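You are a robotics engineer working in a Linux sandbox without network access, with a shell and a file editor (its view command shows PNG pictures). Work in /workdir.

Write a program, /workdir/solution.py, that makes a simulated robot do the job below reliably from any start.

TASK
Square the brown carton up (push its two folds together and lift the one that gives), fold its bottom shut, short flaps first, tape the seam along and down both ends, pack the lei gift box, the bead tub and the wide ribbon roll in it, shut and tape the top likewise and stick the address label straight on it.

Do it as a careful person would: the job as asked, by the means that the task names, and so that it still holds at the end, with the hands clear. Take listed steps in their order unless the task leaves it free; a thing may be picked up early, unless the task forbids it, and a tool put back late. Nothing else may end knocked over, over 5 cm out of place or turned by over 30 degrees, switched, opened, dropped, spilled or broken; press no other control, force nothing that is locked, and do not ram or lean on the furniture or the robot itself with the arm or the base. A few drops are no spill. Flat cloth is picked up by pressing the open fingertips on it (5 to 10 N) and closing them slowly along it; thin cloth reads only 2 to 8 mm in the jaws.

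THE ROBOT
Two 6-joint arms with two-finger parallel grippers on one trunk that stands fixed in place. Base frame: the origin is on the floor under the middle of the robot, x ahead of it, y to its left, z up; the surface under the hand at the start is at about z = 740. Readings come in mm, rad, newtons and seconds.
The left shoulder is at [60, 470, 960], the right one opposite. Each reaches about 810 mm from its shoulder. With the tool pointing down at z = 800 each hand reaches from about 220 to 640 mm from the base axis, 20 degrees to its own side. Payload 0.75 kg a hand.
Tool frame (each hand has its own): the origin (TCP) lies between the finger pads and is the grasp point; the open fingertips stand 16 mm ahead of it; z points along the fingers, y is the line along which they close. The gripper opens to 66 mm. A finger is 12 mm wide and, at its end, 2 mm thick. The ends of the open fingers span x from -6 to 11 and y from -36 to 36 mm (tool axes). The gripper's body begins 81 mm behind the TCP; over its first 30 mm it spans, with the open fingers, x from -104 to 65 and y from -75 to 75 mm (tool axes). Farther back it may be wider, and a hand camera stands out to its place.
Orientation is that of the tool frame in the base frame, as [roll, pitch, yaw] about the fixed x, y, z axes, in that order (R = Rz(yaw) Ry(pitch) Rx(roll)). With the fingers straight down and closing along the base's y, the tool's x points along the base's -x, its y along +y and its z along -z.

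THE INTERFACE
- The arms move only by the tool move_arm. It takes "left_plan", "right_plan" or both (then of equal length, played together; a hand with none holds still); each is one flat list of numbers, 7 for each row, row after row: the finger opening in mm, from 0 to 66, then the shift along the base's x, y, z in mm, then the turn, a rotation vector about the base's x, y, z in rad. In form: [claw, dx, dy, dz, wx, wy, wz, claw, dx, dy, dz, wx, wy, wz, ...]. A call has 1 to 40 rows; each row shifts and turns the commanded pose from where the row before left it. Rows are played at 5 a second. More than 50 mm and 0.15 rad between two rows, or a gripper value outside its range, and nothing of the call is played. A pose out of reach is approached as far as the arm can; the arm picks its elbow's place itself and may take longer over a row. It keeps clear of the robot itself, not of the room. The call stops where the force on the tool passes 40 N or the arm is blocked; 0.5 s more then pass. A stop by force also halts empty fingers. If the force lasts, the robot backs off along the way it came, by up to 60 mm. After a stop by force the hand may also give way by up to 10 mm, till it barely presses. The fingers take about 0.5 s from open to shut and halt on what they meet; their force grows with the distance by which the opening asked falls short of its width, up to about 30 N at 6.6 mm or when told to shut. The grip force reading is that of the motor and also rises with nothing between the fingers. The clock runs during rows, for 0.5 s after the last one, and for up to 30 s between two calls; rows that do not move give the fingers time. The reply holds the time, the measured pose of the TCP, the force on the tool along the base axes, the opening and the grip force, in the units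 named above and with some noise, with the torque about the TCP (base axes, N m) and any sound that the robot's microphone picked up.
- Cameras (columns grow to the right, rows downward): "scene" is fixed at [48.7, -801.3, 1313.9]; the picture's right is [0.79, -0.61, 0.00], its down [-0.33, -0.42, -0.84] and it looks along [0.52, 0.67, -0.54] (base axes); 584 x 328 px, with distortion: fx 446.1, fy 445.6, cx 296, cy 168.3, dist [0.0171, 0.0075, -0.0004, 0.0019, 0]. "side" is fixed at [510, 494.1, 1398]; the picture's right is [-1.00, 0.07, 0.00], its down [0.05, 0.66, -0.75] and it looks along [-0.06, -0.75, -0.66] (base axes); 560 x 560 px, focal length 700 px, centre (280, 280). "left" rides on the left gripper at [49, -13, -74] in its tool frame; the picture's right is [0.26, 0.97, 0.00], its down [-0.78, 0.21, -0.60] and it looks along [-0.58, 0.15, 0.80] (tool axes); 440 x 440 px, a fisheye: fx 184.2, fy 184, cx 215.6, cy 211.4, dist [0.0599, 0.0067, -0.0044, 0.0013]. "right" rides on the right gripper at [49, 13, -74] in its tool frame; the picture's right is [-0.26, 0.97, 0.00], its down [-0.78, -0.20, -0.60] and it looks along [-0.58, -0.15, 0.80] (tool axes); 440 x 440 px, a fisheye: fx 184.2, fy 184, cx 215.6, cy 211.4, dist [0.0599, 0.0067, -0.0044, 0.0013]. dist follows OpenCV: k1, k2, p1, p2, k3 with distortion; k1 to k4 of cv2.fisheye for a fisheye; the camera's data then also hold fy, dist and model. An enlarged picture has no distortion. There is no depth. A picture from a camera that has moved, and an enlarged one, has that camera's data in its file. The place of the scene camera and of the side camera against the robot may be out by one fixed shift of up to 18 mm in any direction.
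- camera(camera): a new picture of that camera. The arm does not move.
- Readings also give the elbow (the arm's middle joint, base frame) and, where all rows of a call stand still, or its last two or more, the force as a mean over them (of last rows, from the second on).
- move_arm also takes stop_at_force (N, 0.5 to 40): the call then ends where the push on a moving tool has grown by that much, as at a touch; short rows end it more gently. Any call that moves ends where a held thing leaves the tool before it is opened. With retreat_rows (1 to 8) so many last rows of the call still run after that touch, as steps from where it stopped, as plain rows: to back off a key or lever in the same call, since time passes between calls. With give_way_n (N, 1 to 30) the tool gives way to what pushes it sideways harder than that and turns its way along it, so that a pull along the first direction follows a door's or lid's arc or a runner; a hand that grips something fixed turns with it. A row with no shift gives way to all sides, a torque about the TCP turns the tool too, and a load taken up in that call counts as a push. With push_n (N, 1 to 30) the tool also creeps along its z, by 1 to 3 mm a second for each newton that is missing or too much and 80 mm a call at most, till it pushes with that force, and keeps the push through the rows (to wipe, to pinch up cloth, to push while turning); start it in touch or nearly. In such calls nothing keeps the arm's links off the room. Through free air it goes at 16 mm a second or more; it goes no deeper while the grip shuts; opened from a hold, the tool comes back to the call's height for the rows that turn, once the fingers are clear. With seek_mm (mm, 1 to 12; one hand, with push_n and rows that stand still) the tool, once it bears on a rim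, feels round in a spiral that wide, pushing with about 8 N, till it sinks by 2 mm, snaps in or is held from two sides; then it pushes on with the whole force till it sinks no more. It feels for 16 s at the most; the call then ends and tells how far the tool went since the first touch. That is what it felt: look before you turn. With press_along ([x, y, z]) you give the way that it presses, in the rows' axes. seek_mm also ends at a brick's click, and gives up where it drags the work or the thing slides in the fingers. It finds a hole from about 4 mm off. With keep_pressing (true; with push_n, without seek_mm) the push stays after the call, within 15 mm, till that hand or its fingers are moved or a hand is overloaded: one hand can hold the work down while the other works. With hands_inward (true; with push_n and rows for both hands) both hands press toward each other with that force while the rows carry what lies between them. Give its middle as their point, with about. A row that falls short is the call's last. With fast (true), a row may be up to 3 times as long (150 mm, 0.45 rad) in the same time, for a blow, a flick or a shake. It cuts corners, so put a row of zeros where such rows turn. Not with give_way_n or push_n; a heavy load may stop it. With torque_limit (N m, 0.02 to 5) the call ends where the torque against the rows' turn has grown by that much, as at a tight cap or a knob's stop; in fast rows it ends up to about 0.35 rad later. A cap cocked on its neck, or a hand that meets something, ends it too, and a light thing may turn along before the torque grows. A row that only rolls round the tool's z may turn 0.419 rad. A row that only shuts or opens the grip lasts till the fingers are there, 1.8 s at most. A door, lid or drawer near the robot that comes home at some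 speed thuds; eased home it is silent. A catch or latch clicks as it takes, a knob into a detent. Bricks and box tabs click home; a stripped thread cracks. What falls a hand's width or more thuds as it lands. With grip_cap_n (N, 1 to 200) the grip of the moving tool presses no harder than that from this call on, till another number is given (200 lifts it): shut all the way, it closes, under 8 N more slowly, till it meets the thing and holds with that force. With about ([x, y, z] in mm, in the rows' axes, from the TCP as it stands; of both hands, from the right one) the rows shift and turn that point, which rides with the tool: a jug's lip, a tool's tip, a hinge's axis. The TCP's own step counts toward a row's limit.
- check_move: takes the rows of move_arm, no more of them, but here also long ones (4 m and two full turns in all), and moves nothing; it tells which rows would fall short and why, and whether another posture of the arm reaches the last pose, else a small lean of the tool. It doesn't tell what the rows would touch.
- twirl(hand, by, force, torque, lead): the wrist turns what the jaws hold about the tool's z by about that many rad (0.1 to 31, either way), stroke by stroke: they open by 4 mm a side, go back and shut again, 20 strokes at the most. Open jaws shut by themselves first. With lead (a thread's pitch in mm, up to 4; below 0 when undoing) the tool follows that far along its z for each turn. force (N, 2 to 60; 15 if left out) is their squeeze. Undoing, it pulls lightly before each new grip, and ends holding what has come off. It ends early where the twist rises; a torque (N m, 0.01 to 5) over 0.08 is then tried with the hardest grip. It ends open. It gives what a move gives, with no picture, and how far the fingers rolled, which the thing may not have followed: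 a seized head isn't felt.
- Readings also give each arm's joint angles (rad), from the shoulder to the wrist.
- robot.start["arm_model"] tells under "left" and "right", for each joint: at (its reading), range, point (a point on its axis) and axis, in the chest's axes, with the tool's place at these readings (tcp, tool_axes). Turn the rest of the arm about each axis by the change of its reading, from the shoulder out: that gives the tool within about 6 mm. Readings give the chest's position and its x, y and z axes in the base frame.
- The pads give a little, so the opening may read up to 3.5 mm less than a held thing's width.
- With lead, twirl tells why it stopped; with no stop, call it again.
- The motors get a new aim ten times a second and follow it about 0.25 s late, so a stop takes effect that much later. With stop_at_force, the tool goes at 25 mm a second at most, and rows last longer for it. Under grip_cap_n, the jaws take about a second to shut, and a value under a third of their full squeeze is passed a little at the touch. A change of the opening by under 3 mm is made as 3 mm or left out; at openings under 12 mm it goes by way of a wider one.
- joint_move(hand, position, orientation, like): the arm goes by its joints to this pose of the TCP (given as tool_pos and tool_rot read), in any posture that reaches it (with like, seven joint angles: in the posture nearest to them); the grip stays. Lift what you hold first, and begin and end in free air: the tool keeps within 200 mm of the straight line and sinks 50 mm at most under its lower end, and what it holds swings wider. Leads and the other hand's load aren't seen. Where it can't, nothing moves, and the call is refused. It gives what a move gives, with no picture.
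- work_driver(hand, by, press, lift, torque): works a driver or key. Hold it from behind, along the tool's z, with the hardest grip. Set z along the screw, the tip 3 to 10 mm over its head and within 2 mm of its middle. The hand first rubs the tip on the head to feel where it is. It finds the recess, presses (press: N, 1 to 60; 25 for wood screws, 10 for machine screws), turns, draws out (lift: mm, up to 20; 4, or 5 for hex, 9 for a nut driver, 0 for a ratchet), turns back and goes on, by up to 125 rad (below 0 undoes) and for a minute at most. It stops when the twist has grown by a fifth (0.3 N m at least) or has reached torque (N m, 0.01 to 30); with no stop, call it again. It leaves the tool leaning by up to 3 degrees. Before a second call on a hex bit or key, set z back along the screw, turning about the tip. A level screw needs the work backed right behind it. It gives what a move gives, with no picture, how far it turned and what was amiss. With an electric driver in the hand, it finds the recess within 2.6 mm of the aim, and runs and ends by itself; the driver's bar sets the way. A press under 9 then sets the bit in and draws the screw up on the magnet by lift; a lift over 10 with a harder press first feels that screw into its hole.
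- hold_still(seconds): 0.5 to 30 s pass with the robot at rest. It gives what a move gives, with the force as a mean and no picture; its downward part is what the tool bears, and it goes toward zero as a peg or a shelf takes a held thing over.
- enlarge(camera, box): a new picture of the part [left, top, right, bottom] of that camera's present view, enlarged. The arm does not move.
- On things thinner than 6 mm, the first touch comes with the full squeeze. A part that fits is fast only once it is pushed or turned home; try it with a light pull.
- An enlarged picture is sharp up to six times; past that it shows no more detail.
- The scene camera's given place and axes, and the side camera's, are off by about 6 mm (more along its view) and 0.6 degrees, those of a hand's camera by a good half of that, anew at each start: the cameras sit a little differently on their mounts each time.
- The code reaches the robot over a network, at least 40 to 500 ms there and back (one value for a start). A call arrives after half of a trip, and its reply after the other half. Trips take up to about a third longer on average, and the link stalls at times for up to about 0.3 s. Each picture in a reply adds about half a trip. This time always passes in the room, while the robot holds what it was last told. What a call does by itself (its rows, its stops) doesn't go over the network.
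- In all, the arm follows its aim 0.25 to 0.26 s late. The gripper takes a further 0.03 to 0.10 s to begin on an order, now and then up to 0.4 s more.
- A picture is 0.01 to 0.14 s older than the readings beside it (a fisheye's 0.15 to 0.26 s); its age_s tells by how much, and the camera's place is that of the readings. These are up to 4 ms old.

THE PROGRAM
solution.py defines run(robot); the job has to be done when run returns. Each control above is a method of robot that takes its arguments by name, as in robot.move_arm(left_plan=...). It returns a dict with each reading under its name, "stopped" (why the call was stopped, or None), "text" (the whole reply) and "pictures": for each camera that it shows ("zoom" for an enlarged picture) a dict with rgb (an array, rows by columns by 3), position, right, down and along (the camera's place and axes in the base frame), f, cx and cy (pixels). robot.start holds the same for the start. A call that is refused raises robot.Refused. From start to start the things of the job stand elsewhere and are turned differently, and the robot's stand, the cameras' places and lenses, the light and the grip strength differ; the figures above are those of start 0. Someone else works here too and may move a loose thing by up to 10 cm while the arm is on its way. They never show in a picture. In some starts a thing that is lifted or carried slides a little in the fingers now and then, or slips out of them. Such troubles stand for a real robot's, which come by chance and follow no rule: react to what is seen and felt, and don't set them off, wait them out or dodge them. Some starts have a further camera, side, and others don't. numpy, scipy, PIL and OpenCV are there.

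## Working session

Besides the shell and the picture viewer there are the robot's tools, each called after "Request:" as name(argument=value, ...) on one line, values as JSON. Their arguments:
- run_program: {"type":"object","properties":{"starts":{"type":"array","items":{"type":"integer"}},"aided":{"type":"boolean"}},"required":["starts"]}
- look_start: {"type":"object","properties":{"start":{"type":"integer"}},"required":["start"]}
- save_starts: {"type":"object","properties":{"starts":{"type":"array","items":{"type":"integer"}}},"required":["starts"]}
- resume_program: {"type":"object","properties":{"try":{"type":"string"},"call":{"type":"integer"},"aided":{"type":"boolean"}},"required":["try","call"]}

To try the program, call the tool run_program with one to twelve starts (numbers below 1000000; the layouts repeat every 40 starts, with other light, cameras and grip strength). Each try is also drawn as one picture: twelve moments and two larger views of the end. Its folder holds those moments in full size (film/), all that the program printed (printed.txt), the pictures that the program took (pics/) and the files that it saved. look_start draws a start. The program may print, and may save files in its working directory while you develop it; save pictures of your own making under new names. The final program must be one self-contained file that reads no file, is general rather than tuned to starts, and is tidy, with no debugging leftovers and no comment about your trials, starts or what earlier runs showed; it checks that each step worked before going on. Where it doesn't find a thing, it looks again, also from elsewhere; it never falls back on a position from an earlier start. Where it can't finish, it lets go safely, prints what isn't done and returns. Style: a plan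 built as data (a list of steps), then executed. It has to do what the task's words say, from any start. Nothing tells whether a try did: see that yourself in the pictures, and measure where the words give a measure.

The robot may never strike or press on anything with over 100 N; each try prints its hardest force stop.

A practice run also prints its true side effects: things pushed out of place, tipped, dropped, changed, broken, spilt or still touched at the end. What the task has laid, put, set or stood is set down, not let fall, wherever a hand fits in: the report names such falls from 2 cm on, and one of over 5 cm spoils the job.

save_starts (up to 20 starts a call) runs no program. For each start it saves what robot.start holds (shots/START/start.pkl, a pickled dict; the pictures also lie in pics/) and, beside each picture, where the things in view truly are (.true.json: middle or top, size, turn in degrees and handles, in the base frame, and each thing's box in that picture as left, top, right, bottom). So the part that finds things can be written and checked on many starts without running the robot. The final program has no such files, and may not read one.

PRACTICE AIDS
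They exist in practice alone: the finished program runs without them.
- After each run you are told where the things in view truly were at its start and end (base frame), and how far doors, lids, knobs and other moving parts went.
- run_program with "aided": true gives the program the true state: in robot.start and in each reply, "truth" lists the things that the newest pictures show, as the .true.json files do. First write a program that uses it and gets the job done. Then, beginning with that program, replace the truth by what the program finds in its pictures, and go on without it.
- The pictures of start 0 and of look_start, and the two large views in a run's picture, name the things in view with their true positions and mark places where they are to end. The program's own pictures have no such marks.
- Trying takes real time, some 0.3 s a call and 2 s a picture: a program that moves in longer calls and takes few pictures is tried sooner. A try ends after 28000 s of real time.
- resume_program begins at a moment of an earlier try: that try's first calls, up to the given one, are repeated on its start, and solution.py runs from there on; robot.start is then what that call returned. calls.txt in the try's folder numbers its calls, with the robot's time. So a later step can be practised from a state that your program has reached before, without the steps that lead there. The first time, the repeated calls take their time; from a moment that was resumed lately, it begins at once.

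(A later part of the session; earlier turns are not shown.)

```bash
cd /workdir && cat src/c_room.py; cat tmp/full.py; cat dev/main.py
```

```text
from b_arm import *
from contextlib import contextmanager, suppress
from functools import cache
from scipy.spatial.distance import cdist

# ---------------------------------------------------------------- keeping clear

# The hand as balls (x, y, z, radius) in the tool frame; a finger's y counts from its tip's inner face.
FINGER_BALLS = np.array([(x, y, z, r) for xs, y, z, r in [
    ((-1.5, 5.5), 1.2, 14.5, 1.5), ((-3, 6), 2.7, 8, 2.3), ((-5, 6), 4.5, 0, 3), ((-7, 6), 7.3, -10, 5),
    ((-8, 6), 10, -20, 7), ((-12, 12), 13, -35, 8.5), ((-17, 17), 16, -50, 10), ((-17, 17), 17, -68, 10)]
    for x in xs])
BODY_BALLS = np.array(
    [(x, y, -90, 12) for x in (-9, 9) for y in (-66, -46, 46, 66)]
    + [(x, y, -90, 12) for x in (-17, 17) for y in (-24, 0, 24)]
    + [(x, y, -117, 18) for x in (-28, -6) for y in (-12, 12)]
    + [(x, y, z, 13) for x in (-107, -76) for y in (-13, 13) for z in (-103, -126)]
    + [(50, 0, -85, 22), (-52, 0, -135, 15), (0, 0, -150, 30), (0, 0, -175, 30), (0, 0, -200, 32)], float)


def arm_balls(hand, q, width, cargo=np.zeros((0, 4)), grown=True):
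    """The whole arm as balls, each grown by the room that it is to keep: none at the fingertips."""
    tool, (shoulder, _, elbow, wrist, _, _), _ = chain(hand, q)
    fingers = FINGER_BALLS + (0, width / 2, 0, 0)
    balls = np.vstack([fingers, fingers * (1, -1, 1, 1), BODY_BALLS])
    balls[:, 3] += grown * np.minimum(0.11 * (16 - balls[:, 2]) - 4, 12)
    balls = np.vstack([balls, cargo])
    links = np.concatenate([np.linspace(wrist, elbow, 9)[1:], np.linspace(elbow, shoulder, 8)[1:4]])
    centres = np.concatenate([tool.p[..., None, :] + balls[:, :3] @ np.swapaxes(tool.R, -1, -2),
                              np.moveaxis(links, 0, -2)], -2)
    radii = np.r_[balls[:, 3], np.full(len(links), 46)]
    return np.concatenate([centres, np.broadcast_to(radii[:, None], centres[..., :1].shape)], -1)


@dataclass
class Block:
    """A box or an upright drum: the pose of its middle, and its size."""
    pose: Frame
    size: tuple
    round: bool = False

    def corners(self):
        return self.pose(grid((-1, 1), (-1, 1), (-1, 1)).T * self.size / 2)

    def distance(self, at):
        own = (at - self.pose.p) @ self.pose.R
        x, y, z = np.moveaxis(np.abs(own) - np.asarray(self.size) / 2, -1, 0)
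        if self.round:
            x, y = length(own[..., :2]) - self.size[0] / 2, -np.inf
        outside = np.sqrt(np.maximum(x, 0) ** 2 + np.maximum(y, 0) ** 2 + np.maximum(z, 0) ** 2)
        return outside + np.minimum(np.maximum(np.maximum(x, y), z), 0)


def distances(balls, blocks, others=None):
    """How far each ball is from the nearest block or other ball."""
    flat = balls.reshape(-1, 4)
    nearest = np.min([block.distance(flat[:, :3]) for block in blocks], 0, initial=np.inf)
    if others is not None:
        nearest = np.minimum(nearest, (cdist(flat[:, :3], others[:, :3]) - others[:, 3]).min(1) + 6)
    return (nearest - flat[:, 3]).reshape(balls.shape[:-1])


TABLE_Z = 740.0
PLATFORM = [Block(Frame((0, 0, 735)), (360, 1400, 200))] + [
    Block(Frame((60, y, 880)), (200, 180, 170)) for y in (470, -470)]

# ---------------------------------------------------------------- the carton

CARD, FLAP, SHUT = 3.2, 76.0, (90,) * 4
END, SIDE, TOP = 113.2, 78.2, 52.5            # the shut carton's outer faces, from its middle
WALLS = [(220.0, 101.0), (150.0, 94.0)] * 2   # length and height, in turn round the carton


@dataclass
class Carton:
    """The carton about its middle: x along the long walls, z along the folds between the walls."""
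    pose: Frame
    angle: float = 90.0              # between the first wall and the second
    upper: tuple = (0, 0, 0, 0)      # how far each flap at the +z end is folded in
    lower: tuple = (0, 0, 0, 0)

    def wall(self, i):
        """The middle of a wall, with x along it and y into the carton."""
        turn = rot_z(180 * (i // 2) + self.angle * (i % 2))
        across = rot_z(180 * ((i + 1) // 2) + self.angle * ((i + 1) % 2))[:, 0] * WALLS[i - 1][0] / 2
        return self.pose @ Frame(-across - turn[:, 1] * CARD / 2, turn)

    def flap(self, i, angle=None, end=1):
        """The middle of a flap's crease, with z toward its free edge and y out of its inner face."""
        if angle is None:
            angle = (self.upper if end > 0 else self.lower)[i]
        return self.wall(i) @ Frame((0, 0, end * WALLS[i][1] / 2), rot_y(90 - 90 * end) @ rot_x(-angle))

    def blocks(self):
        blocks = [Block(self.wall(i), (length, CARD, height)) for i, (length, height) in enumerate(WALLS)]
        for end in (1, -1):
            blocks += [Block(self.flap(i, end=end) @ Frame((0, 0, FLAP / 2)), (length - 6, CARD, FLAP))
                       for i, (length, _) in enumerate(WALLS)]
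        return blocks

    def opened(self, angle):
        """The same carton opened to another angle, with its first wall where it is."""
        other = replace(self, angle=angle)
        return replace(other, pose=other.pose.shifted(self.wall(0).p - other.wall(0).p))

    def set_down(self, pose, height=0):
        """The same carton in another pose, raised or sunk till it stands so high above the table."""
        lowest = min(block.corners()[:, 2].min() for block in replace(self, pose=pose).blocks())
        return replace(self, pose=pose.shifted((TABLE_Z + height - lowest) * UP))

    def renamed(self):
        """The same carton, with its axes turned so that its ends change names."""
        swap = lambda flaps: tuple(flaps[i] for i in (2, 1, 0, 3))
        return Carton(self.pose @ Frame(R=rot_x(180)), 180 - self.angle, swap(self.lower), swap(self.upper))


# ---------------------------------------------------------------- the tape gun
# Its axes, as it lies: x from the handle to the nose, y the way that the tape trails, z up.

GUN_GRIP, GUN_ROLL, ROLLER = vec(-43, -17, -4), vec(35.5, 8.5, -1), vec(141.5, -50.5, -1)
ROLLER_RADIUS, GUN_WEIGHT, HANDLE_WIDTH = 12.0, 3.0, 21.8
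GUN_HELD = placed(GUN_GRIP, vec(8, 0, 2), rot_y(-49) @ np.diag([1, -1, -1]))   # about how it hangs in the tool frame
GUN_BALLS = np.array([(x, -17, 0, 22) for x in (-140, -115, -90, -65)]
                     + [(*(GUN_ROLL + rot_z(a)[:, 0] * 28), 34) for a in range(0, 360, 60)]
                     + [(x, y, -26, 12) for x in (-30, 0, 30, 60) for y in (-20, 15)]
                     + [(x, y - x / 2, -26, 12) for x in (80, 100, 120) for y in (14, 32)]
                     + [(*(ROLLER + (0, 0, z)), 5) for z in (-26, 22)])


# ---------------------------------------------------------------- choosing postures and ways

PARKED = {"left": Aim(Frame((370, 330, 1000), lean(-20, 0)), 66), "right": Aim(Frame((370, -470, 1000), lean(20, 0)), 66)}


class Room:
    """What stands round the arms, and the choice of postures and ways that keep clear of it."""

    ENOUGH = vec(25, 12, 12, 12)   # spare reach (mm), wrist bend and joint travel (degrees), room (mm)
    SAFE, BARE = vec(-3, -5, -3, -5), vec(-7, -7, -6.5, -8)   # the least of these to plan on, and to make do with
    least = BARE
    strain, limit = 0, np.inf      # how awkward a plan is so far, and from where on it is given up

    def __init__(self, arms):
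        self.arms = arms
        self.things = {"robot": PLATFORM, "table": [Block(Frame((600, 0, TABLE_Z - 20)), (800, 2000, 40))]}
        self.carton = None

    def blocks(self, carton=None, without=()):
        carton = carton or self.carton
        things = dict(self.things, carton=carton.blocks() if carton else [])
        return [block for name, blocks in things.items() if name not in without for block in blocks]

    def balls(self, hand, aim=None):
        arm = self.arms[hand]
        aim = aim or arm.aim
        return arm_balls(hand, posture(hand, aim.pose, aim.flip)[0], max(aim.grip, arm.holds), arm.cargo)

    def strains(self, margins):
        return (np.maximum(1 - margins / self.ENOUGH, 0) ** 2).sum(-1) + 99 * (margins < self.least).any(-1)

    def allow(self, room, what):
        self.bear(self.strains(vec(99, 99, 99, room)), what)

    def bear(self, strain, what):
        self.strain += strain
        if strain >= 99 or self.strain >= self.limit:
            raise Trouble(f"the {what} has no room")

    @contextmanager
    def trying(self):
        """Try a part of a plan that has alternatives."""
        before = self.strain
        try:
            yield
        except Trouble:
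            self.strain = before

    def choose(self, hand, path, options, cost=0, beside=None, without=(), flips=(1, -1), tips=-9):
        """Of the lists of aims path(*option), one for each column of options, the easiest to follow.

        With beside, the other hand follows those aims meanwhile; if it is empty, that hand is left out.
        The fingertips may touch things, unless tips gives the room for them to keep.
        """
        arm, other = self.arms[hand], OTHER[hand]
        flip = np.repeat(flips, options.shape[1])
        cost = np.tile(np.broadcast_to(cost - np.min(cost), options.shape[1]), len(flips)) + 0.03 * (flip != arm.aim.flip)
        options, count = np.tile(options, len(flips)), len(flip)
        aims = path(*options)
        beside = [self.arms[other].aim] if beside is None else beside
        solved = [posture(hand, aim.pose.shifted(np.zeros((count, 3))), flip) for aim in aims]
        q, reach = np.array([q for q, _ in solved]), np.min([spare for _, spare in solved], 0) - 8
        low, high = JOINT_RANGE.T + arm.offset
        travel = np.degrees(np.minimum(q - low, high - q).min((0, 2))) - 7
        travel -= 99 * (np.abs(np.diff(q, axis=0)).max((0, 2), initial=0) > 2)
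        margins = np.column_stack([reach, np.degrees(abs(q[..., 4]).min(0)) - 17, travel, np.full(count, 99)])

        @cache
        def around(i):
            """What is in the way of an aim, and the other arm as commanded, which the robot itself keeps clear of."""
            blocks = self.blocks(aims[i].carton, without)
            if not beside:
                return blocks, None, None
            aim = beside[min(i, len(beside) - 1)]
            commanded = self.arms[other].pushing(posture(other, aim.pose, aim.flip)[0], aim.push)
            return blocks, self.balls(other, aim), arm_balls(other, commanded, aim.grip)

        unseen, strains = np.ones(count, bool), lambda: self.strains(margins) + cost
        spare = min(99, self.limit - self.strain)
        while unseen[best := strains().argmin()] and strains()[best] < (worst := strains()[~unseen].min(initial=spare)):
            some = np.flatnonzero(unseen)[np.argsort(strains()[unseen], kind="stable")[:64]]
            unseen[some] = False
            for i in np.arange(-1, len(aims) - 1) % len(aims):
                some = some[strains()[some] < worst]
                if len(some):
                    balls = arm_balls(hand, q[i, some], max(aims[i].grip, arm.holds), arm.cargo)
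                    balls[..., 3] = np.maximum(balls[..., 3], tips)
                    room = distances(balls, *around(i)[:2])
                    room = np.where((balls[..., 3] < 6) & (room > 0), 99, room).min(1)
                    if beside and np.any(aims[i].push):
                        balls = arm_balls(hand, arm.pushing(q[i, some], aims[i].push), aims[i].grip)
                        room = np.minimum(room, distances(balls, [], around(i)[2]).min(1) - 6)
                    margins[some, 3] = np.minimum(margins[some, 3], room)
        self.margins, self.chosen = margins[best], options[:, best]
        self.bear(strains()[best], f"{hand} arm")
        return [replace(aim, flip=flip[best]) for aim in path(*self.chosen)]

    def best_spot(self, plan, spots, cost, patience=45):
        """Of the columns of spots, one where plan(*spot) is easy for its cost: sought at random, and round the best."""
        scaled = spots.T / (np.ptp(spots, axis=1) + 1)
        untried = list(np.argsort(cost.argsort().argsort() * np.random.default_rng(0).random(len(cost)) ** 2))
        best, idle = None, 0
        while untried and (best is None or idle < patience):
            i = untried.pop(0 if best is None or idle % 3 else length(scaled[untried] - scaled[best]).argmin())
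            self.strain, self.least, idle = 0, self.SAFE, idle + (cost[i] < self.limit)
            with suppress(Trouble):
                self.bear(cost[i], "carton")
                plan(*spots[:, i])
                best, idle, self.limit = i, 0, self.strain - 0.02
        self.limit, self.least = np.inf, self.BARE
        if best is None:
            raise Trouble("there is no free place on the table")
        return spots[:, best]

    def way(self, hand, aim, others):
        """Postures that lead to an aim through free air: straight, or else up, round and down again."""
        arm, blocks, random = self.arms[hand], self.blocks(), np.random.default_rng(0)
        start, end = arm.q, posture(hand, aim.pose, aim.flip)[0]

        def room(q, wide=0):
            balls = arm_balls(hand, q, max(aim.grip, arm.holds), arm.cargo)
            balls[..., 3] = np.maximum(balls[..., 3], 10) + wide * (abs(q[..., 4:5]) < 0.25)
            return balls[..., :3], distances(balls, blocks, others)

        def clear(q, slope):
            """Parts that begin or end close to something have to draw away from it steadily."""
            places, left = room(q, 200 * slope)
            needed = [there - 2 + slope * length(places - place) for place, there in ends]
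            return np.all(left >= np.minimum(10 if slope else 0, np.minimum(*needed)))

        def detour(spread):
            slants = random.normal(0, random.choice((0.25, 2 * spread)), (2, 3))
            rises = random.uniform(-50, 220, (2, 1)).clip(0, 700 * spread) * unit(UP + slants)
            up, down = (posture(hand, at.pose.shifted(rise), at.flip)[0] for at, rise in zip((arm.aim, aim), rises))
            between = up + random.random() * (down - up) + spread * random.normal((0, -0.7, 0, 0, 0, 0))
            low = np.min([np.maximum(JOINT_RANGE[:, 0] + 0.15, (-2, -2, 0.5, -3, -3, -3)), start, end], 0)
            high = np.max([JOINT_RANGE[:, 1] - 0.15, start, end], 0)
            corners = np.clip([start, up, between, down, end], low, high)
            return corners, np.r_[0, np.cumsum(np.abs(np.diff(corners, axis=0) * (2, 2, 2, 1, 1, 1)).max(1) + 1e-6)]

        ends = room(start), room(end)
        for slope, spread in grid((0.15, 0.03, 0), (0, 0.1, 0.2, 0.2, 0.3, 0.3, 0.4, 0.4, 0.6, 0.6, 0.9)).T:
            for corners, along in sorted((detour(spread) for _ in range(40 if spread else 1)), key=lambda d: d[1][-1]):
                at = lambda parts: np.column_stack([np.interp(parts * along[-1], along, c) for c in corners.T])
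                if all(clear(at(np.linspace(0, 1, n)[1:-1]), slope) for n in (10, int(along[-1] / 0.035) + 3)):
                    steps = np.r_[0.3, 0.7, np.ones(int(along[-1] / 0.11)), 0.7, 0.3]
                    return at(np.cumsum(steps) / steps.sum())
        raise Trouble(f"the {hand} arm finds no free way")

    def travel(self, **aims):
        """Bring the hands to their aims, together where their ways lie apart."""
        ways, sweeps = {}, {}
        free = lambda hand: distances(self.balls(hand, aims[hand]), [], self.balls(OTHER[hand])).min()
        order = sorted(aims, key=free, reverse=True)
        if len(order) == 2 and free(order[0]) < 15:
            self.travel(**{order[1]: PARKED[order[1]]})
        for hand in order:
            arm, other = self.arms[hand], OTHER[hand]
            qs = self.way(hand, aims[hand], self.balls(other, aims[other] if other in ways else None))
            ways[hand] = [Aim(chain(hand, q)[0], aims[hand].grip, q=q) for q in qs]
            sweeps[hand] = arm_balls(hand, np.vstack([arm.q, qs[::-2]]), 66, arm.cargo).reshape(-1, 4)
        straight = {hand: [i for i, aim in enumerate(way) if abs(aim.q[4]) < 0.22] for hand, way in ways.items()}
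        apart = len(ways) < 2 or distances(sweeps["left"], [], sweeps["right"]).min() > 5
        if ways and apart and not any(straight.values()):
            self.arms.move(**ways, speed=240, turn=42)
            ways = {}
        for hand, way in ways.items():
            done = 0
            for i in straight[hand] + [len(way)]:
                if i > done and i - 1 not in straight[hand]:
                    self.arms.move(**{hand: way[done:i]}, speed=240, turn=42)
                    done = i
                if i < len(way) and (i + 1 not in straight[hand] or i % 6 == 0):
                    self.arms.swing(hand, way[min(done, i):i + 2])
                    done = i + 2
        for hand in aims:
            self.arms.check_place(hand)
import sys; sys.path.insert(0,'/workdir/dev')
import main
def run(robot): main.go(robot, see=True, until=99, patience=4)
"""runs the real plan with logging and checkpoints"""
import os
os.environ.setdefault('OPENBLAS_NUM_THREADS','1')
import sys,pickle,builtins,warnings,time,copy,traceback; sys.path.insert(0,'/workdir/src'); warnings.simplefilter('ignore')
from g_plan import *
import g_plan,b_arm
from PIL import Image
np.set_printoptions(precision=1,suppress=True,linewidth=200); cv2.setNumThreads(1)
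G=type('G',(),dict(see=False,echo=False,job=None))
def I(v): return '('+','.join('%.0f'%(round(x)+0.) for x in np.ravel(v))+')'
def log(*a):
    with open('log.txt','a') as f: print(G.rb.n,*a,file=f)
    if G.echo: print(*a)
class Spy:
    def __init__(s,robot,n=0): s.rb=robot; s.start=robot.start; s.n=n; s.Refused=robot.Refused; s.T={}; s.r=robot.start; s.fresh=True
    def __getattr__(s,name):
        if name.startswith('__'): raise AttributeError(name)
        def f(**k):
            s.n+=1; r=getattr(s.rb,name)(**k)
            if 'truth' in r and r.get('pictures'):
                if s.fresh: s.T={}
                s.T.update({t['name']:t for t in r['truth']}); s.fresh=False
            if 'left_tool_pos' in r and not r.get('pictures'):
                s.r=r; s.fresh=True
                with open('track.pkl','ab') as fh: pickle.dump((s.n,name,{k:v for k,v in r.items() if k not in('truth','text')},{h:(a.aim.pose,a.aim.push,a.aim.grip,a.offset,a.command,a.contact) for h,a in G.job.arms.arm.items()}),fh)
            if re.search('thud|crack',str(r.get('heard'))): log('SOUND',r['heard'])
            if r.get('stopped'): log('STOP',r['stopped'][:110])
            return r
        return f
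NAMES={'gift box':'lei gift box','bead tub':'bead tub','ribbon roll':'wide ribbon roll','label':'address label','gun':'red tape gun'}
def flaps(T): return ' '.join(e[0].upper()+I([T.get(f'brown carton {w} {e} flap',{}).get('now',999) for w in ws]).replace('999','?') for e,ws in(('bottom',('front','right','back','left')),('top',('back','right','front','left'))))
def cerr(c,T):
    f=T.get('brown carton'); w=[T.get(f'brown carton {n} wall') for n in('left','right')]
    return ('err'+I([*min((c.wall(i).p-f['centre'] for i in(0,2)),key=length),wrap(c.pose.yaw-f['yaw'],180)]) if f else '')+' a'+I([x['now'] for x in w if x][:1])+' '+flaps(T)
def proj(c,P):
    Q=np.asarray(P,float)-c['position']; return vec(c['cx'],c['cy'])+c['f']*vec(Q@c['right'],Q@c['down'])/(Q@c['along'])
def zoom(cam,P,half):
    c=G.cams[cam]; u,v=proj(c,P); h=c['f']*half/length(P-c['position']); W,H={'scene':(584,328),'side':(560,560)}[cam]; w=h*W/H; u=np.clip(u,w,W-w); v=np.clip(v,h,H-h)
    r=G.rb.enlarge(camera=cam,box=[max(0,int(u-w)),max(0,int(v-h)),min(W,int(u+w)),min(H,int(v+h))]); Image.fromarray(r['pictures']['zoom']['rgb']).save(f'p{G.rb.n:04d}.png')
def hook(kind,*a):
    T=G.rb.T; j=G.job
    if kind=='fit':
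        views,model,q=a; out=[]
        for v,m in list(zip(views,silhouettes(views,*model)))[-3:]:
            im=v.rgb.copy(); im[cv2.dilate(m,np.ones((3,3)))>m]=(0,255,0); out.append(im)
        Image.fromarray(np.hstack(out)).save(f'f{G.rb.n:04d}.jpg',quality=88)
        pickle.dump(dict(views=[{k:x for k,x in v.__dict__.items() if k!='rgb'} for v in views],T=T,carton=j.carton,poses=j.eyes.poses),open(f'f{G.rb.n:04d}.pkl','wb'))
    elif kind=='locate':
        t=T.get(NAMES.get(a[0])); (a[1].R[2,2]>.5 or a[2]>.6) and log(' ',a[0],I(a[1].p[:2]),I(a[1].yaw)+I(10*a[1].R[2])*int(a[1].R[2,2]<.5),'q%.2f'%a[2],t and 'err'+I([*(a[1].p-t['centre']),wrap(a[1].yaw-t['yaw'],90)*(len(SHAPES[a[0]].yaws)>1),t['tilt']]))
    elif kind=='carton':
        c,q=a; e=cerr(c,T)
        log(' ',sys._getframe(3).f_code.co_name[:4],I([*c.pose.p[:2],c.pose.yaw]),'a%.0f'%c.angle,I(c.upper),'q%.2f'%q,e)
    elif kind=='gun':
        t=T.get('red tape gun'); P=j.arms['right'].pose@a[0]; log('   held',I(a[0](ROLLER)),'q%.2f'%a[1],t and 'err'+I(P.p-t['centre'])+I(P(-94.5,-17,0)-t['handles'][0]))
    elif kind=='see':
        if G.see:
            zoom('side' if 'side' in G.cams else 'scene',j.carton.pose.p+30*UP,230 if 'side' in G.cams else 190); log('   see',cerr(j.carton,G.rb.T))
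    elif kind=='trouble':
        log('TROUBLE',a[0],[f'{f.name}:{f.lineno}' for f in traceback.extract_tb(a[0].__traceback__)[1:]],getattr(j.room,'margins','') if 'room' in str(a[0]) else ''); G.troubles+=1
        if G.cams and j.carton: zoom('side' if 'side' in G.cams else 'scene',j.carton.pose.p+30*UP,260)
        if G.troubles>G.patience: raise KeyboardInterrupt
    else: log('  ',kind,*[I(x) if isinstance(x,np.ndarray) else round(x,1) if isinstance(x,float) else x for x in a])
b_arm.HOOK[0]=hook; g_plan.print=lambda *a:0
_init=View.__init__
def init(s,*a): _init(s,*a); s.n=G.rb.n if G.job else 0
View.__init__=init
_choose,_spot=Room.choose,Room.best_spot
def choose(s,hand,*a,**k):
    o=_choose(s,hand,*a,**k)
    if not G.spot and s.margins.min()<2: log('   tight',sys._getframe(1).f_code.co_name,hand,I(s.chosen),o[0].flip,I(s.margins))
    return o
def spot(s,plan,*a):
    G.spot=True; t=time.process_time(); why={}
    def p(*x):
        try: plan(*x)
        except Trouble as e:
            f=[f for f in traceback.extract_tb(e.__traceback__) if 'f_job' in f.filename][-1]; why.setdefault(f'{f.name}:{f.lineno}'+(str(e)[4:6]+str(s.margins.argmin()) if 'arm' in str(e) else ''),[]).append((-round(s.strain),I(x))); raise
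    try:
        try: o=_spot(s,p,*a)
        except Trouble: log({k:(len(v),max(v)) for k,v in why.items()}); raise
        s.strain=0; plan(*o); log('   spot',sys._getframe(1).f_code.co_name,I(o),'s%.1f %.0fs'%(s.strain,time.process_time()-t)); return o
    finally: G.spot=False
_way=Room.way
def way(s,hand,aim,others):
    for w,a in(('from',s.arms[hand].aim),('to',aim)):
        b=s.balls(hand,replace(a,grip=aim.grip)); b[:,3]=np.minimum(b[:,3],10); D={n:distances(b,k)+b[:,3] for n,k in dict(s.things,carton=s.carton.blocks() if s.carton else []).items() if k and n not in('table','robot','unseen')}
        D={n:(round(d.min()),int(d.argmin())) for n,d in D.items() if d.min()<17}
        if D: log('   near',w,hand,[f.name for f in traceback.extract_stack() if 'f_job' in f.filename][-2:],D)
    try: return _way(s,hand,aim,others)
    except Trouble:
        for a in(s.arms[hand].aim,aim):
            b=s.balls(hand,replace(a,grip=aim.grip)); D={n:distances(b,k) for n,k in dict(s.things,carton=s.carton.blocks() if s.carton else []).items() if k}; D['arm']=distances(b,PLATFORM[1:],others)
            log('   noway',hand,I(a.pose.p),I(np.degrees(posture(hand,a.pose,a.flip)[0])),{n:(round(d.min()),int(d.argmin())) for n,d in D.items() if d.min()<15})
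        raise
Room.way=way
Room.choose,Room.best_spot,G.spot=choose,spot,False
def save(k):
    j=G.job; rb=j.arms.robot; j.arms.robot=None; pickle.dump((k,j,G.cams),open(f'ck_{rb.n}.pkl','wb')); j.arms.robot=rb
def go(robot,frm=None,until=99,see=False,patience=6,job=None,first=0):
    G.see,G.patience,G.troubles=see,patience,0
    if frm:
        k,job,G.cams=pickle.load(open(f'/workdir/runs/{frm[0]}/ck_{frm[1]}.pkl','rb')); G.rb=job.arms.robot=Spy(robot,frm[1]); job.__dict__.setdefault('gun_place',job.eyes.poses['gun']); first=first or k
    else:
        G.rb=Spy(robot); job=job or Job(G.rb); job.arms.robot=G.rb
        G.cams={c:{k:v for k,v in p.items() if k!='rgb'} for c,p in robot.start.get('pictures',{}).items() if c in('side','scene')}
    G.job=job
    try:
        for k in range(first,min(until,len(PLAN))):
            log('==',k,PLAN[k][0],'t%.0f'%G.rb.r['time'],time.strftime('%H:%M'))
            if not attempt(job,*PLAN[k]): log('GAVE UP'); return
            save(k+1)
        log('END t%.0f'%G.rb.r['time'],time.strftime('%H:%M'))
    except KeyboardInterrupt: log('ABORT')
    except Exception: log('CRASH',[f"{f.name}:{f.lineno}" for f in traceback.extract_tb(sys.exc_info()[2])],repr(sys.exc_info()[1]))
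def ctx(robot,frm):
    G.see,G.patience,G.troubles=True,0,0
    G.k,job,G.cams=pickle.load(open(f'/workdir/runs/{frm[0]}/ck_{frm[1]}.pkl','rb')); G.rb=job.arms.robot=Spy(robot,frm[1]); job.__dict__.setdefault('gun_place',job.eyes.poses['gun']); G.job=job
    return job
def guarded(f):
    def g(robot):
        try: f(robot)
        except BaseException: log('CRASH',[f"{f.name}:{f.lineno}" for f in traceback.extract_tb(sys.exc_info()[2])],repr(sys.exc_info()[1]))
    return g
```

```bash
cd /workdir && cat src/e_eyes.py
```

```text
from d_sight import *

# ---------------------------------------------------------------- finding things

LABEL = (114, 76)
# Hue (degrees) and depth of the colours, against the table's.
TINTS = {"brown": (-45, 0.12), "red": (-3, 0.24), "pink": (29, 0.12), "purple": (65, 0.16), "blue": (120, 0.08)}
FACES = np.array([[0, 1, 3, 2], [4, 5, 7, 6], [0, 1, 5, 4], [2, 3, 7, 6], [0, 2, 6, 4], [1, 3, 7, 5]])
CELL = 4
TABLE_MAP = points(np.arange(140, 820, CELL)[:, None], np.arange(-900, 500, CELL), TABLE_Z)


def solid(size, middle=(0, 0, 0), round=False, R=np.eye(3)):
    return Block(Frame(middle, R), size, round)


def stands(pose):
    return abs(pose.R[2, 2]) > 0.5


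def posed(pose, blocks):
    return [replace(block, pose=pose @ block.pose) for block in blocks]


@dataclass
class Shape:
    """A thing's colour, its middle's height over the table, the turns to try, and how well it has to fit."""
    colour: str
    height: float
    yaws: tuple
    good: float
    parts: list          # what has the colour
    blanks: list = ()    # what lies on or beside that without it
    bulk: list = ()      # what else the arms have to keep clear of
    fallen: list = ()    # how it may lie after a fall: its height, and its turns about its length and its width

    def at(self, pose):
        return posed(pose, self.parts), posed(pose, self.blanks)


SHAPES = {
    "carton": Shape("brown", 6, range(-180, 0, 10), 0.86, [solid((372, 251, 8))]),
    "gift box": Shape("purple", 23, range(-180, 0, 10), 0.55, [solid((125, 52, 38))], fallen=[(27, 90, 0)]),
    "bead tub": Shape("blue", 27, [0], 0.45, [solid((48, 48, 46), round=True)], [solid((39, 39, 1), 23 * UP, True)],
                      fallen=[(25, 90, 0), (24, 180, 0)]),
    "ribbon roll": Shape("pink", 24, [0], 0.4, [solid((52, 52, 40), round=True)],
                         [solid((52, 52, 1), 20 * UP, True), solid((52, 52, 1), -20 * UP, True, rot_x(180))],
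                         fallen=[(27, 90, 0)]),
    "label": Shape("dark", 75, range(0, 360, 10), 0.55, [solid((118, 120, 75), (26, 0, -37))], [solid((*LABEL, 1))],
                   [solid((*LABEL, 1))]),
    "gun": Shape("red", 29, range(0, 360, 10), 0.7,
                 [solid((128, 19, 30), (-88.5, -17, 0)), solid((73, 73, 1), (35.5, 8.5, 26), True)], [],
                 [solid((108, 108, 56), GUN_ROLL, True), solid((64, 44, 56), ROLLER - (20, -10, 0))],
                 [(44, 90, -7), (50, -90, -20), (27, 180, -3)]),
    "fallen gun": Shape("red or brown", 0, range(0, 360, 10), 0.6,
                        [solid((134, 20, 31), (-86, -17, 0)), solid((108, 108, 50), GUN_ROLL, True),
                         solid((114, 3, 48), (84, -52, -1), R=rot_z(-9)), solid((24, 24, 46), ROLLER, True)],
                        [solid((100, 62, 1), (22, -4, -28), R=rot_z(-9) @ rot_x(180)),
                         solid((90, 34, 1), (100, -32, -28), R=rot_z(-25) @ rot_x(180))]),
    "table": Shape("table", 0, np.arange(-8, 8.5, 0.5), 0, [solid((16, 900, 0), (8, 0, 0))],
                   [solid((16, 900, 0), (-8, 0, 0))], [solid((800, 2000, 40), (400, 0, -20))]),
    "leaflet": Shape("paper", 0, range(-24, 25, 2), 0, [solid((24, 420, 0), (12, 0, 0))],
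                     [solid((24, 420, 0), (-12, 0, 0))], [solid((100, 440, 300), (111, 0, 109), R=rot_y(27))])}


def outlines(block):
    """A block's faces as rows of points, close enough together to follow the lens."""
    if block.round:
        rims = [block.pose((rot_z(np.arange(0, 360, 18))[..., 0] + z * UP) * block.size / 2) for z in (-1, 1)]
        return rims + list(np.stack(rims + [np.roll(rim, 1, 0) for rim in rims[::-1]], 1))
    corners = block.corners()[FACES]
    return np.linspace(corners, np.roll(corners, -1, 1), 6, endpoint=False, axis=2).reshape(6, -1, 3)


def silhouettes(views, parts, blanks=()):
    """The pixels that some blocks cover in each view; a thin sheet shows only from its front."""
    faces = [(b, face, paint) for paint, blocks in ((1, parts), (0, blanks)) for b in blocks for face in outlines(b)]
    corners, ends = np.concatenate([face for _, face, _ in faces]), np.cumsum([len(face) for _, face, _ in faces])
    for view in views:
        mask, pixels = np.zeros(view.rgb.shape[:2], np.uint8), np.int32(view.pixels(corners) * 16)
        for (block, face, paint), end in zip(faces, ends):
            if block.size[2] > 1 or (view.pose.p - block.pose.p) @ block.pose.R[:, 2] > 0:
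                cv2.fillPoly(mask, [pixels[end - len(face):end]], paint, shift=4)
        yield mask


def climb(score, steps):
    """The values near zero with the best score, found by ever shorter steps."""
    best = np.zeros(len(steps))
    top, random = score(best), np.random.default_rng(0)
    for scale in (8, 4, 4, 2, 2, 1, 1, 0.5):
        ways = np.vstack([np.eye(len(steps)), unit(random.normal(size=(5, len(steps))))]) * steps * scale
        for step in np.stack([ways, -ways], 1).reshape(-1, len(steps)):
            while step.any() and (tried := score(best + step)) > top:
                best, top = best + step, tried
    return best


class Eyes:
    """Finds the things by laying their shapes over the hand cameras' pictures, and enters them in the room."""

    seen_from = None, None   # where the hands were when the carton was last seen
    seen_flaps = Carton.upper

    def __init__(self, arms, room):
        self.arms, self.room = arms, room
        self.white, self.clear, self.poses = {}, {}, {}

    # ------------------------------------------------------------ pictures

    def snap(self, *hands):
        self.arms.rest(0.5)
        return [View(self.arms.robot.camera(camera=hand)["pictures"][hand], self.arms[hand]) for hand in hands]

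    def look_at(self, at, distance, hands=HANDS, attempt=0, facing=None):
        """Pictures of a place from above, facing away from the shoulder if not told how; each attempt tries another side."""
        def path(heading, tilt, roll, far):
            return [Aim(placed(points(49 - 0.2 * far, 0, far - 74), at, lean(heading, tilt, roll)), 66)]

        aims, sides = {}, range(-45, 46, 15) if facing is None else (-30, 0, 30)
        swing, tilt, roll, far = grid(sides, range(0 if facing is None else 20, 51, 10), range(-150, 181, 30), (0.9, 1, 1.15))
        cost = abs(swing - (0, 30, -30)[attempt % 3]) / 100 + abs(tilt - 30) / 60 + abs(roll) / 150 + abs(far - 1)
        for hand in hands:
            heading = bearing(at - SHOULDER[hand]) if facing is None else facing
            aims[hand] = self.room.choose(hand, path, np.array([heading + swing, tilt, roll, far * distance]), cost,
                                          list(aims.values()), tips=20)[0]
        self.room.travel(**aims)
        return self.snap(*hands)

    def look_round(self, seed):
        """Pictures from many postures, all high above the table's near half."""
        room, views, random = self.room, [], np.random.default_rng(seed)
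        room.things["unseen"] = [solid((820, 2000, 80), (600, 0, 780)), solid((400, 2000, 280), (790, 0, 870))]
        for flip in [1] * 7 + [-1] * 6 + [1] * 7:
            aims = {}
            with suppress(Trouble):
                for hand, side in zip(HANDS, (1, -1)):
                    options = random.uniform((280, 30, 870, -180, 0, -180), (520, 420, 1060, 180, 70, 180), (200, 6)).T
                    aims[hand] = room.choose(
                        hand, lambda x, y, z, *way: [Aim(Frame(points(x, side * y - 110, z), lean(*way)), 66)],
                        options, np.arange(200) / 1e4, list(aims.values()) or None, flips=[flip])[0]
                room.travel(**aims)
                views += self.snap(*HANDS)
        del room.things["unseen"]
        return views

    # ------------------------------------------------------------ colours and shapes

    def balance(self, views):
        """Learn how each camera shows the table, and what its hand hides."""
        table = points(*grid(range(320, 600, 15), range(-600, 300, 15)), TABLE_Z)[None]
        for hand in HANDS:
            seen = np.concatenate([view.sample(view.rgb, table)[0] for view in views if view.hand == hand])
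            low, high = seen.min(1), seen.max(1)
            self.white[hand] = np.median(seen[(low > 100) & (high < 250) & (low > 0.75 * high)], 0)
            self.clear[hand] = past_the_hand(views, hand)

    def tint(self, view):
        """Each pixel's colour as a complex number, which is zero for the table's, and its brightness."""
        red, green, blue = rgb = np.moveaxis(np.float32(view.rgb / self.white[view.hand]), -1, 0)
        return ((red - green) + 1j * (blue - green)) / (rgb.sum(0) + 0.05), rgb.max(0)

    def likeness(self, view, colour):
        """For each pixel: up to 1 where it shows a colour, down to -1 where not, 0 where that is unknown."""
        tint, light = self.tint(view)
        rosy, pale = np.clip(20 * (tint.real + tint.imag), -1, 1), (abs(tint) < 0.08) & (light > 0.5)
        if colour == "dark":
            like = ((0.72 - light) * 4 - 15 * np.maximum(abs(tint) - 0.06, 0)) * self.clear[view.hand]
        elif colour == "table":
            like = (light - 1 - 0.75 * rosy) * pale
        elif colour == "paper":
            like = np.where(view.rgb.min(-1) > 245, 0.4, rosy * pale)
        elif colour == "white":
            like = -self.likeness(view, "brown") * self.clear[view.hand]
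        elif colour == "red or brown":
            like = np.maximum(self.likeness(view, "red"), self.likeness(view, "brown"))
        elif colour == "any":
            like = (abs(tint) / 0.05 - 1) * (light > 0.5)
        else:
            hue, depth = TINTS[colour]
            tint = tint * np.exp(-1j * np.radians(hue)) / depth
            like = 2 * (tint.real - 2.5 * np.maximum(abs(tint.imag) - 0.12 * abs(tint), 0)) - 1
            like *= (light > 0.15) & ((light > 0.5) | (like > 0))
        return np.float32(np.clip(like, -1, 1))

    def mapped(self, views, colour, height):
        """How much each place on the table shows a colour."""
        seen = np.array([view.sample(self.likeness(view, colour), TABLE_MAP + height * UP) for view in views])
        return seen.clip(-(colour not in TINTS)).sum(0) / ((seen != 0).sum(0) + len(views) / 10)

    def search(self, views, shape, near=0, within=np.inf, tipped=np.eye(3)):
        """The pose in which a shape best covers its colour on a map of the table."""
        found = []
        seen = self.mapped(views, shape.colour, shape.height)
        reach = max(length(block.corners()).max() for block in shape.parts) // CELL * CELL
        cells = points(*np.meshgrid(*[np.arange(-reach, reach + 1, CELL)] * 2, indexing="ij"), 0)
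        for yaw in shape.yaws:
            stencil = np.zeros(cells.shape[:2])
            for weight, blocks in zip((1, -1), shape.at(Frame(R=rot_z(yaw) @ tipped))):
                for block in blocks:
                    outside = block.distance(cells + (weight > 0) * block.pose.p * UP)
                    stencil += (weight - stencil) * np.clip(1 - outside / CELL, 0, 1)
            match = cv2.filter2D(seen, -1, stencil / abs(stencil).sum(), borderType=cv2.BORDER_CONSTANT)
            match -= length(TABLE_MAP - near) > within
            found.append((match.max(), TABLE_MAP.reshape(-1, 3)[match.argmax()], yaw))
        _, at, yaw = max(found, key=lambda entry: entry[0])
        return Frame(at + shape.height * UP, rot_z(yaw) @ tipped)

    def fit(self, views, colour, model, steps, doubt=np.inf):
        """The values with which model(*values) best covers a colour, and how well it does so (0 to 1)."""
        likes = [self.likeness(view, colour) for view in views]

        def score(values):
            masks = silhouettes(views, *model(*values))
            cover = sum(cv2.mean(like, mask)[0] * cv2.countNonZero(mask) for like, mask in zip(likes, masks))
            return cover - 20 * np.sum((values / doubt) ** 2)

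        values, right, wrong = climb(score, steps), 0, 30
        for like, mask in zip(likes, silhouettes(views, *model(*values))):
            beside = cv2.dilate(mask, np.ones((15, 15))) > mask
            right += np.sum(like[mask > 0] > 0)
            wrong += np.sum(like[mask > 0] < 0) + np.sum(like[beside] > 0)
        note("fit", views, model(*values), right / (right + wrong))
        return values, right / (right + wrong)

    # ------------------------------------------------------------ the things

    def put(self, name, pose):
        self.poses[name] = pose
        self.room.things[name] = posed(pose, [*SHAPES[name].parts, *SHAPES[name].bulk])

    def match(self, views, name, guess):
        """How well a thing fits near a guess, whether that is good enough, and its pose."""
        shape, hidden_by, fallen = SHAPES[name], [], guess.R[2, 2] < 0.5
        if fallen and name == "gun":
            shape, hidden_by = SHAPES["fallen gun"], self.room.carton.blocks()

        def pose(x, y, yaw, rocked):
            return Frame(guess.p + (x, y, 0), rot_z(yaw) @ guess.R) @ placed(GUN_ROLL, GUN_ROLL, rot_z(rocked))

        model = lambda *values: (posed(pose(*values), shape.parts), posed(pose(*values), shape.blanks) + hidden_by)
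        steps = 1, 1, (fallen or len(shape.yaws) > 1) / 2, (name == "gun" and not stands(guess)) / 2
        values, quality = self.fit(views, shape.colour, model, steps)
        note("locate", name, pose(*values), quality)
        return quality - 0.05 * fallen, quality > shape.good, pose(*values)

    def locate(self, views, name, *guesses):
        """Enter a thing where it fits best near some guesses; tells whether it is seen there."""
        _, seen, pose = max((self.match(views, name, guess) for guess in guesses), key=lambda match: match[0])
        if seen:
            self.put(name, pose)
        return seen

    def guesses(self, views, name, near):
        """Where a thing would be near a place if it stood upright, and if it had fallen."""
        shape = SHAPES[name]
        yield self.search(views, shape, near, 30)
        for height, roll, pitch in shape.fallen:
            for yaws in np.split(np.arange(0, 360, 10), 3):
                yield self.search(views, replace(shape, height=height, yaws=yaws), near, 220, rot_y(pitch) @ rot_x(roll))

    def survey(self):
        views = []
        for attempt in range(3):
            views += self.look_round(attempt)
            calibrate(self.arms, views)
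            for arm in self.arms.arm.values():
                arm.rebase()
            if self.find_all(views):
                return
        raise Trouble("not all the things are to be seen")

    def find_all(self, views):
        for view in views:
            view.place(self.arms[view.hand])
        self.balance(views)
        for name in ("carton", "gun", "label", "gift box", "bead tub", "ribbon roll"):
            guess = self.search(views, SHAPES[name])
            apart = lambda view: length(view.pose.p - guess.p) + 2 * length(view.pixels(guess.p) - view.centre * (1, 0.6))
            if not self.locate(sorted(views, key=apart)[:6], name, guess):
                return False
        flat, gift, things = self.poses["carton"], self.poses["gift box"], self.room.things
        self.room.carton = Carton(flat, 2).set_down(flat @ Frame(R=rot_x(90)))
        self.put("table", self.search(views, SHAPES["table"], flat.p - (180, 0, 0), 130))
        self.put("leaflet", self.search(views, SHAPES["leaflet"], flat.p + (250, 0, 0), 170))
        toward_tub = np.sign(gift.inverse()(self.poses["bead tub"].p)[1])
        things["tray"] = posed(gift, [solid((196, 166, 12), (0, 40 * toward_tub, -17))])
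        known = np.min([block.distance(TABLE_MAP) for block in self.room.blocks(without=("table",))], 0) < 70
        others = (self.mapped(views, "any", 10) > 0.5) & ~known & (self.poses["table"].inverse()(TABLE_MAP)[..., 0] > 20)
        things["others"] = [solid((rows * CELL, columns * CELL, 100), TABLE_MAP[top + rows // 2, left + columns // 2])
                            for left, top, columns, rows, area in cv2.connectedComponentsWithStats(np.uint8(others))[2][1:]
                            if area > 60]
        return True

    def confirm(self, name, hand):
        """A thing's pose, seen from close by. If it is not about as it was, it is sought and the step begun anew."""
        old, aim = self.poses[name], self.arms[hand].aim
        if not self.locate(self.snap(hand), name, old) or length(self.poses[name].p - old.p) > 30:
            new = self.seek(name, hand)
            turned = len(SHAPES[name].yaws) > 1 and abs(wrap(new.yaw - old.yaw, 180)) > 20
            if length(new.p - old.p) > 30 or turned or new.R[2] @ old.R[2] < 0.7:
                raise Trouble(f"the {name} was not where it had been")
            self.room.travel(**{hand: aim})
        return self.poses[name]

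    def seek(self, name, hand):
        """Look for a thing from several sides, ever farther round its last place."""
        at, views = self.poses[name].p, []
        self.room.travel(**{OTHER[hand]: PARKED[OTHER[hand]]})
        for attempt in range(6):
            with suppress(Trouble):
                views += self.look_at(at, 300 + 10 * attempt, [hand], attempt)
                at = self.search(views, SHAPES[name], self.poses[name].p, 200 + 70 * attempt).p
            if len(views) > 2 and self.locate(views[-3:], name, *self.guesses(views[-3:], name, at)):
                return self.poses[name]
        raise Trouble(f"the {name} is not to be seen")

    def see_carton(self, views, old, rigid=False, hidden_by=()):
        """The carton as some pictures show it, and how well it fits them."""
        lying = not stands(old.pose)

        def carton(x, y, yaw, angle, *flaps):
            new = replace(old, pose=Frame(old.pose.p + (x, y, 0), rot_z(yaw) @ old.pose.R),
                          upper=tuple(np.add(old.upper, flaps)))
            return new.opened(max(old.angle + angle, 2)) if lying else replace(new, angle=old.angle + angle)

        limp, loose = SHUT not in (old.upper, old.lower), old.upper != SHUT and not lying
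        values, quality = self.fit(views, "brown", lambda *v: [carton(*v).blocks() + list(hidden_by)],
                                   [2, 2, 1, limp and not rigid] + [2 * (loose and not rigid)] * 4, [60] * 4 + [20] * 4)
        note("carton", carton(*values), quality)
        seen = carton(*values)
        return replace(seen, upper=SHUT) if min(seen.upper) > 76 else seen, quality

    def place_carton(self, views):
        """Enter the carton as it is seen. It is also tried with its flaps as they were at the last look,
        and, where it is not as it was left, turned on the brownest place."""
        old = self.room.carton
        fits = [self.see_carton(views, old)]
        if self.seen_flaps != SHUT and np.abs(np.subtract(old.upper, self.seen_flaps)).max() > 20:
            carton, quality = self.see_carton(views, replace(fits[0][0], upper=self.seen_flaps))
            fits.append((carton, quality - 0.01))
        if max(quality for _, quality in fits) < 0.93:
            brown = cv2.blur(self.mapped(views, "brown", old.pose.p[2] - TABLE_Z), (50, 50))
            at = (*TABLE_MAP.reshape(-1, 3)[brown.argmax(), :2], old.pose.p[2])
            fits += [self.see_carton(views, replace(old, pose=Frame(at, rot_z(turn) @ old.pose.R))) for turn in (-55, 0, 55)]
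        carton, quality = max(fits, key=lambda fit: fit[1])
        if quality > SHAPES["carton"].good:
            self.room.carton, self.seen_flaps = carton, carton.upper
            self.seen_from = [self.arms[hand].aim for hand in HANDS]
        return quality > SHAPES["carton"].good

    def find_carton(self):
        """Look at the carton, unless the hands have not moved since the last look."""
        views = []
        for attempt in range(3):
            if all(aim is self.arms[hand].aim for aim, hand in zip(self.seen_from, HANDS)):
                return
            views += self.look_at(self.room.carton.pose.p, 340, attempt=attempt)
            if self.place_carton(views[-4:]):
                return
        raise Trouble("the carton does not look as it should")

    def sees_tape(self):
        """Whether the seam, and both ends below it, are everywhere redder than the card on either side."""
        box = self.room.carton.pose
        views = self.look_at(box(-50, 0, 0), 320, ["left"]) + self.look_at(box(200, 0, 0), 220, ["right"], 0, box.yaw + 150)
        if self.place_carton(views) and self.room.carton.upper != SHUT:
            return False
        box, down, across = self.room.carton.pose, vec(12, 26, 40)[:, None], vec(-15, -9, 9, 15, -46, -38, 38, 46)
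        faces = [(box(0, across, TOP)[None] + box.way(np.linspace(-102, 102, 14), 0, 0)[:, None], views),
                 (box(-END, across, TOP - down), views[:1]), (box(END, across, TOP - down), views[1:])]
        redder = []
        for places, some in faces:
            red = np.array([view.sample(cv2.blur(self.tint(view)[0].real, (3, 3)), places) for view in some])
            redder += list(np.max(red[..., :4].mean(-1) - np.median(red[..., 4:], -1), 0))
        note("tape", 1000 * np.array(redder))
        return min(redder) > 0.015

    def sees_label(self, goal):
        """Whether the label lies about straight at a place."""
        label = lambda x, y, yaw: [posed(goal @ Frame((x, y, 0), rot_z(yaw)), [solid((*LABEL, 1))])]
        values, quality = self.fit(self.look_at(goal.p, 240, ["right"]), "white", label, (1, 1, 0.5))
        note("label", values, quality)
        return quality > 0.5 and abs(values[2]) < 10

    def feeder_light(self):
        """How bright the place is where the label lies on its feeder."""
        view, = self.snap("left")
        places = self.poses["label"](*grid(range(0, 50, 8), range(-24, 25, 8)), 0)
        return np.median(view.sample(self.tint(view)[1], places[None]))

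    def gun_in_hand(self, old):
        """How the gun sits in the fingers now."""
        view, = self.snap("right")
        tool = view.pose @ (view.mount @ self.arms["right"].camera_error).inverse()
        pose = lambda *v: old @ placed(GUN_GRIP, GUN_GRIP + v[:3], rot(np.radians(v[3:])))
        values, quality = self.fit([view], "red", lambda *v: SHAPES["gun"].at(tool @ pose(*v)), np.full(6, 0.4), 3)
        note("gun", pose(*values), quality)
        if quality < SHAPES["gun"].good:
            raise Trouble("the gun is not in the hand")
        return pose(*values)
```

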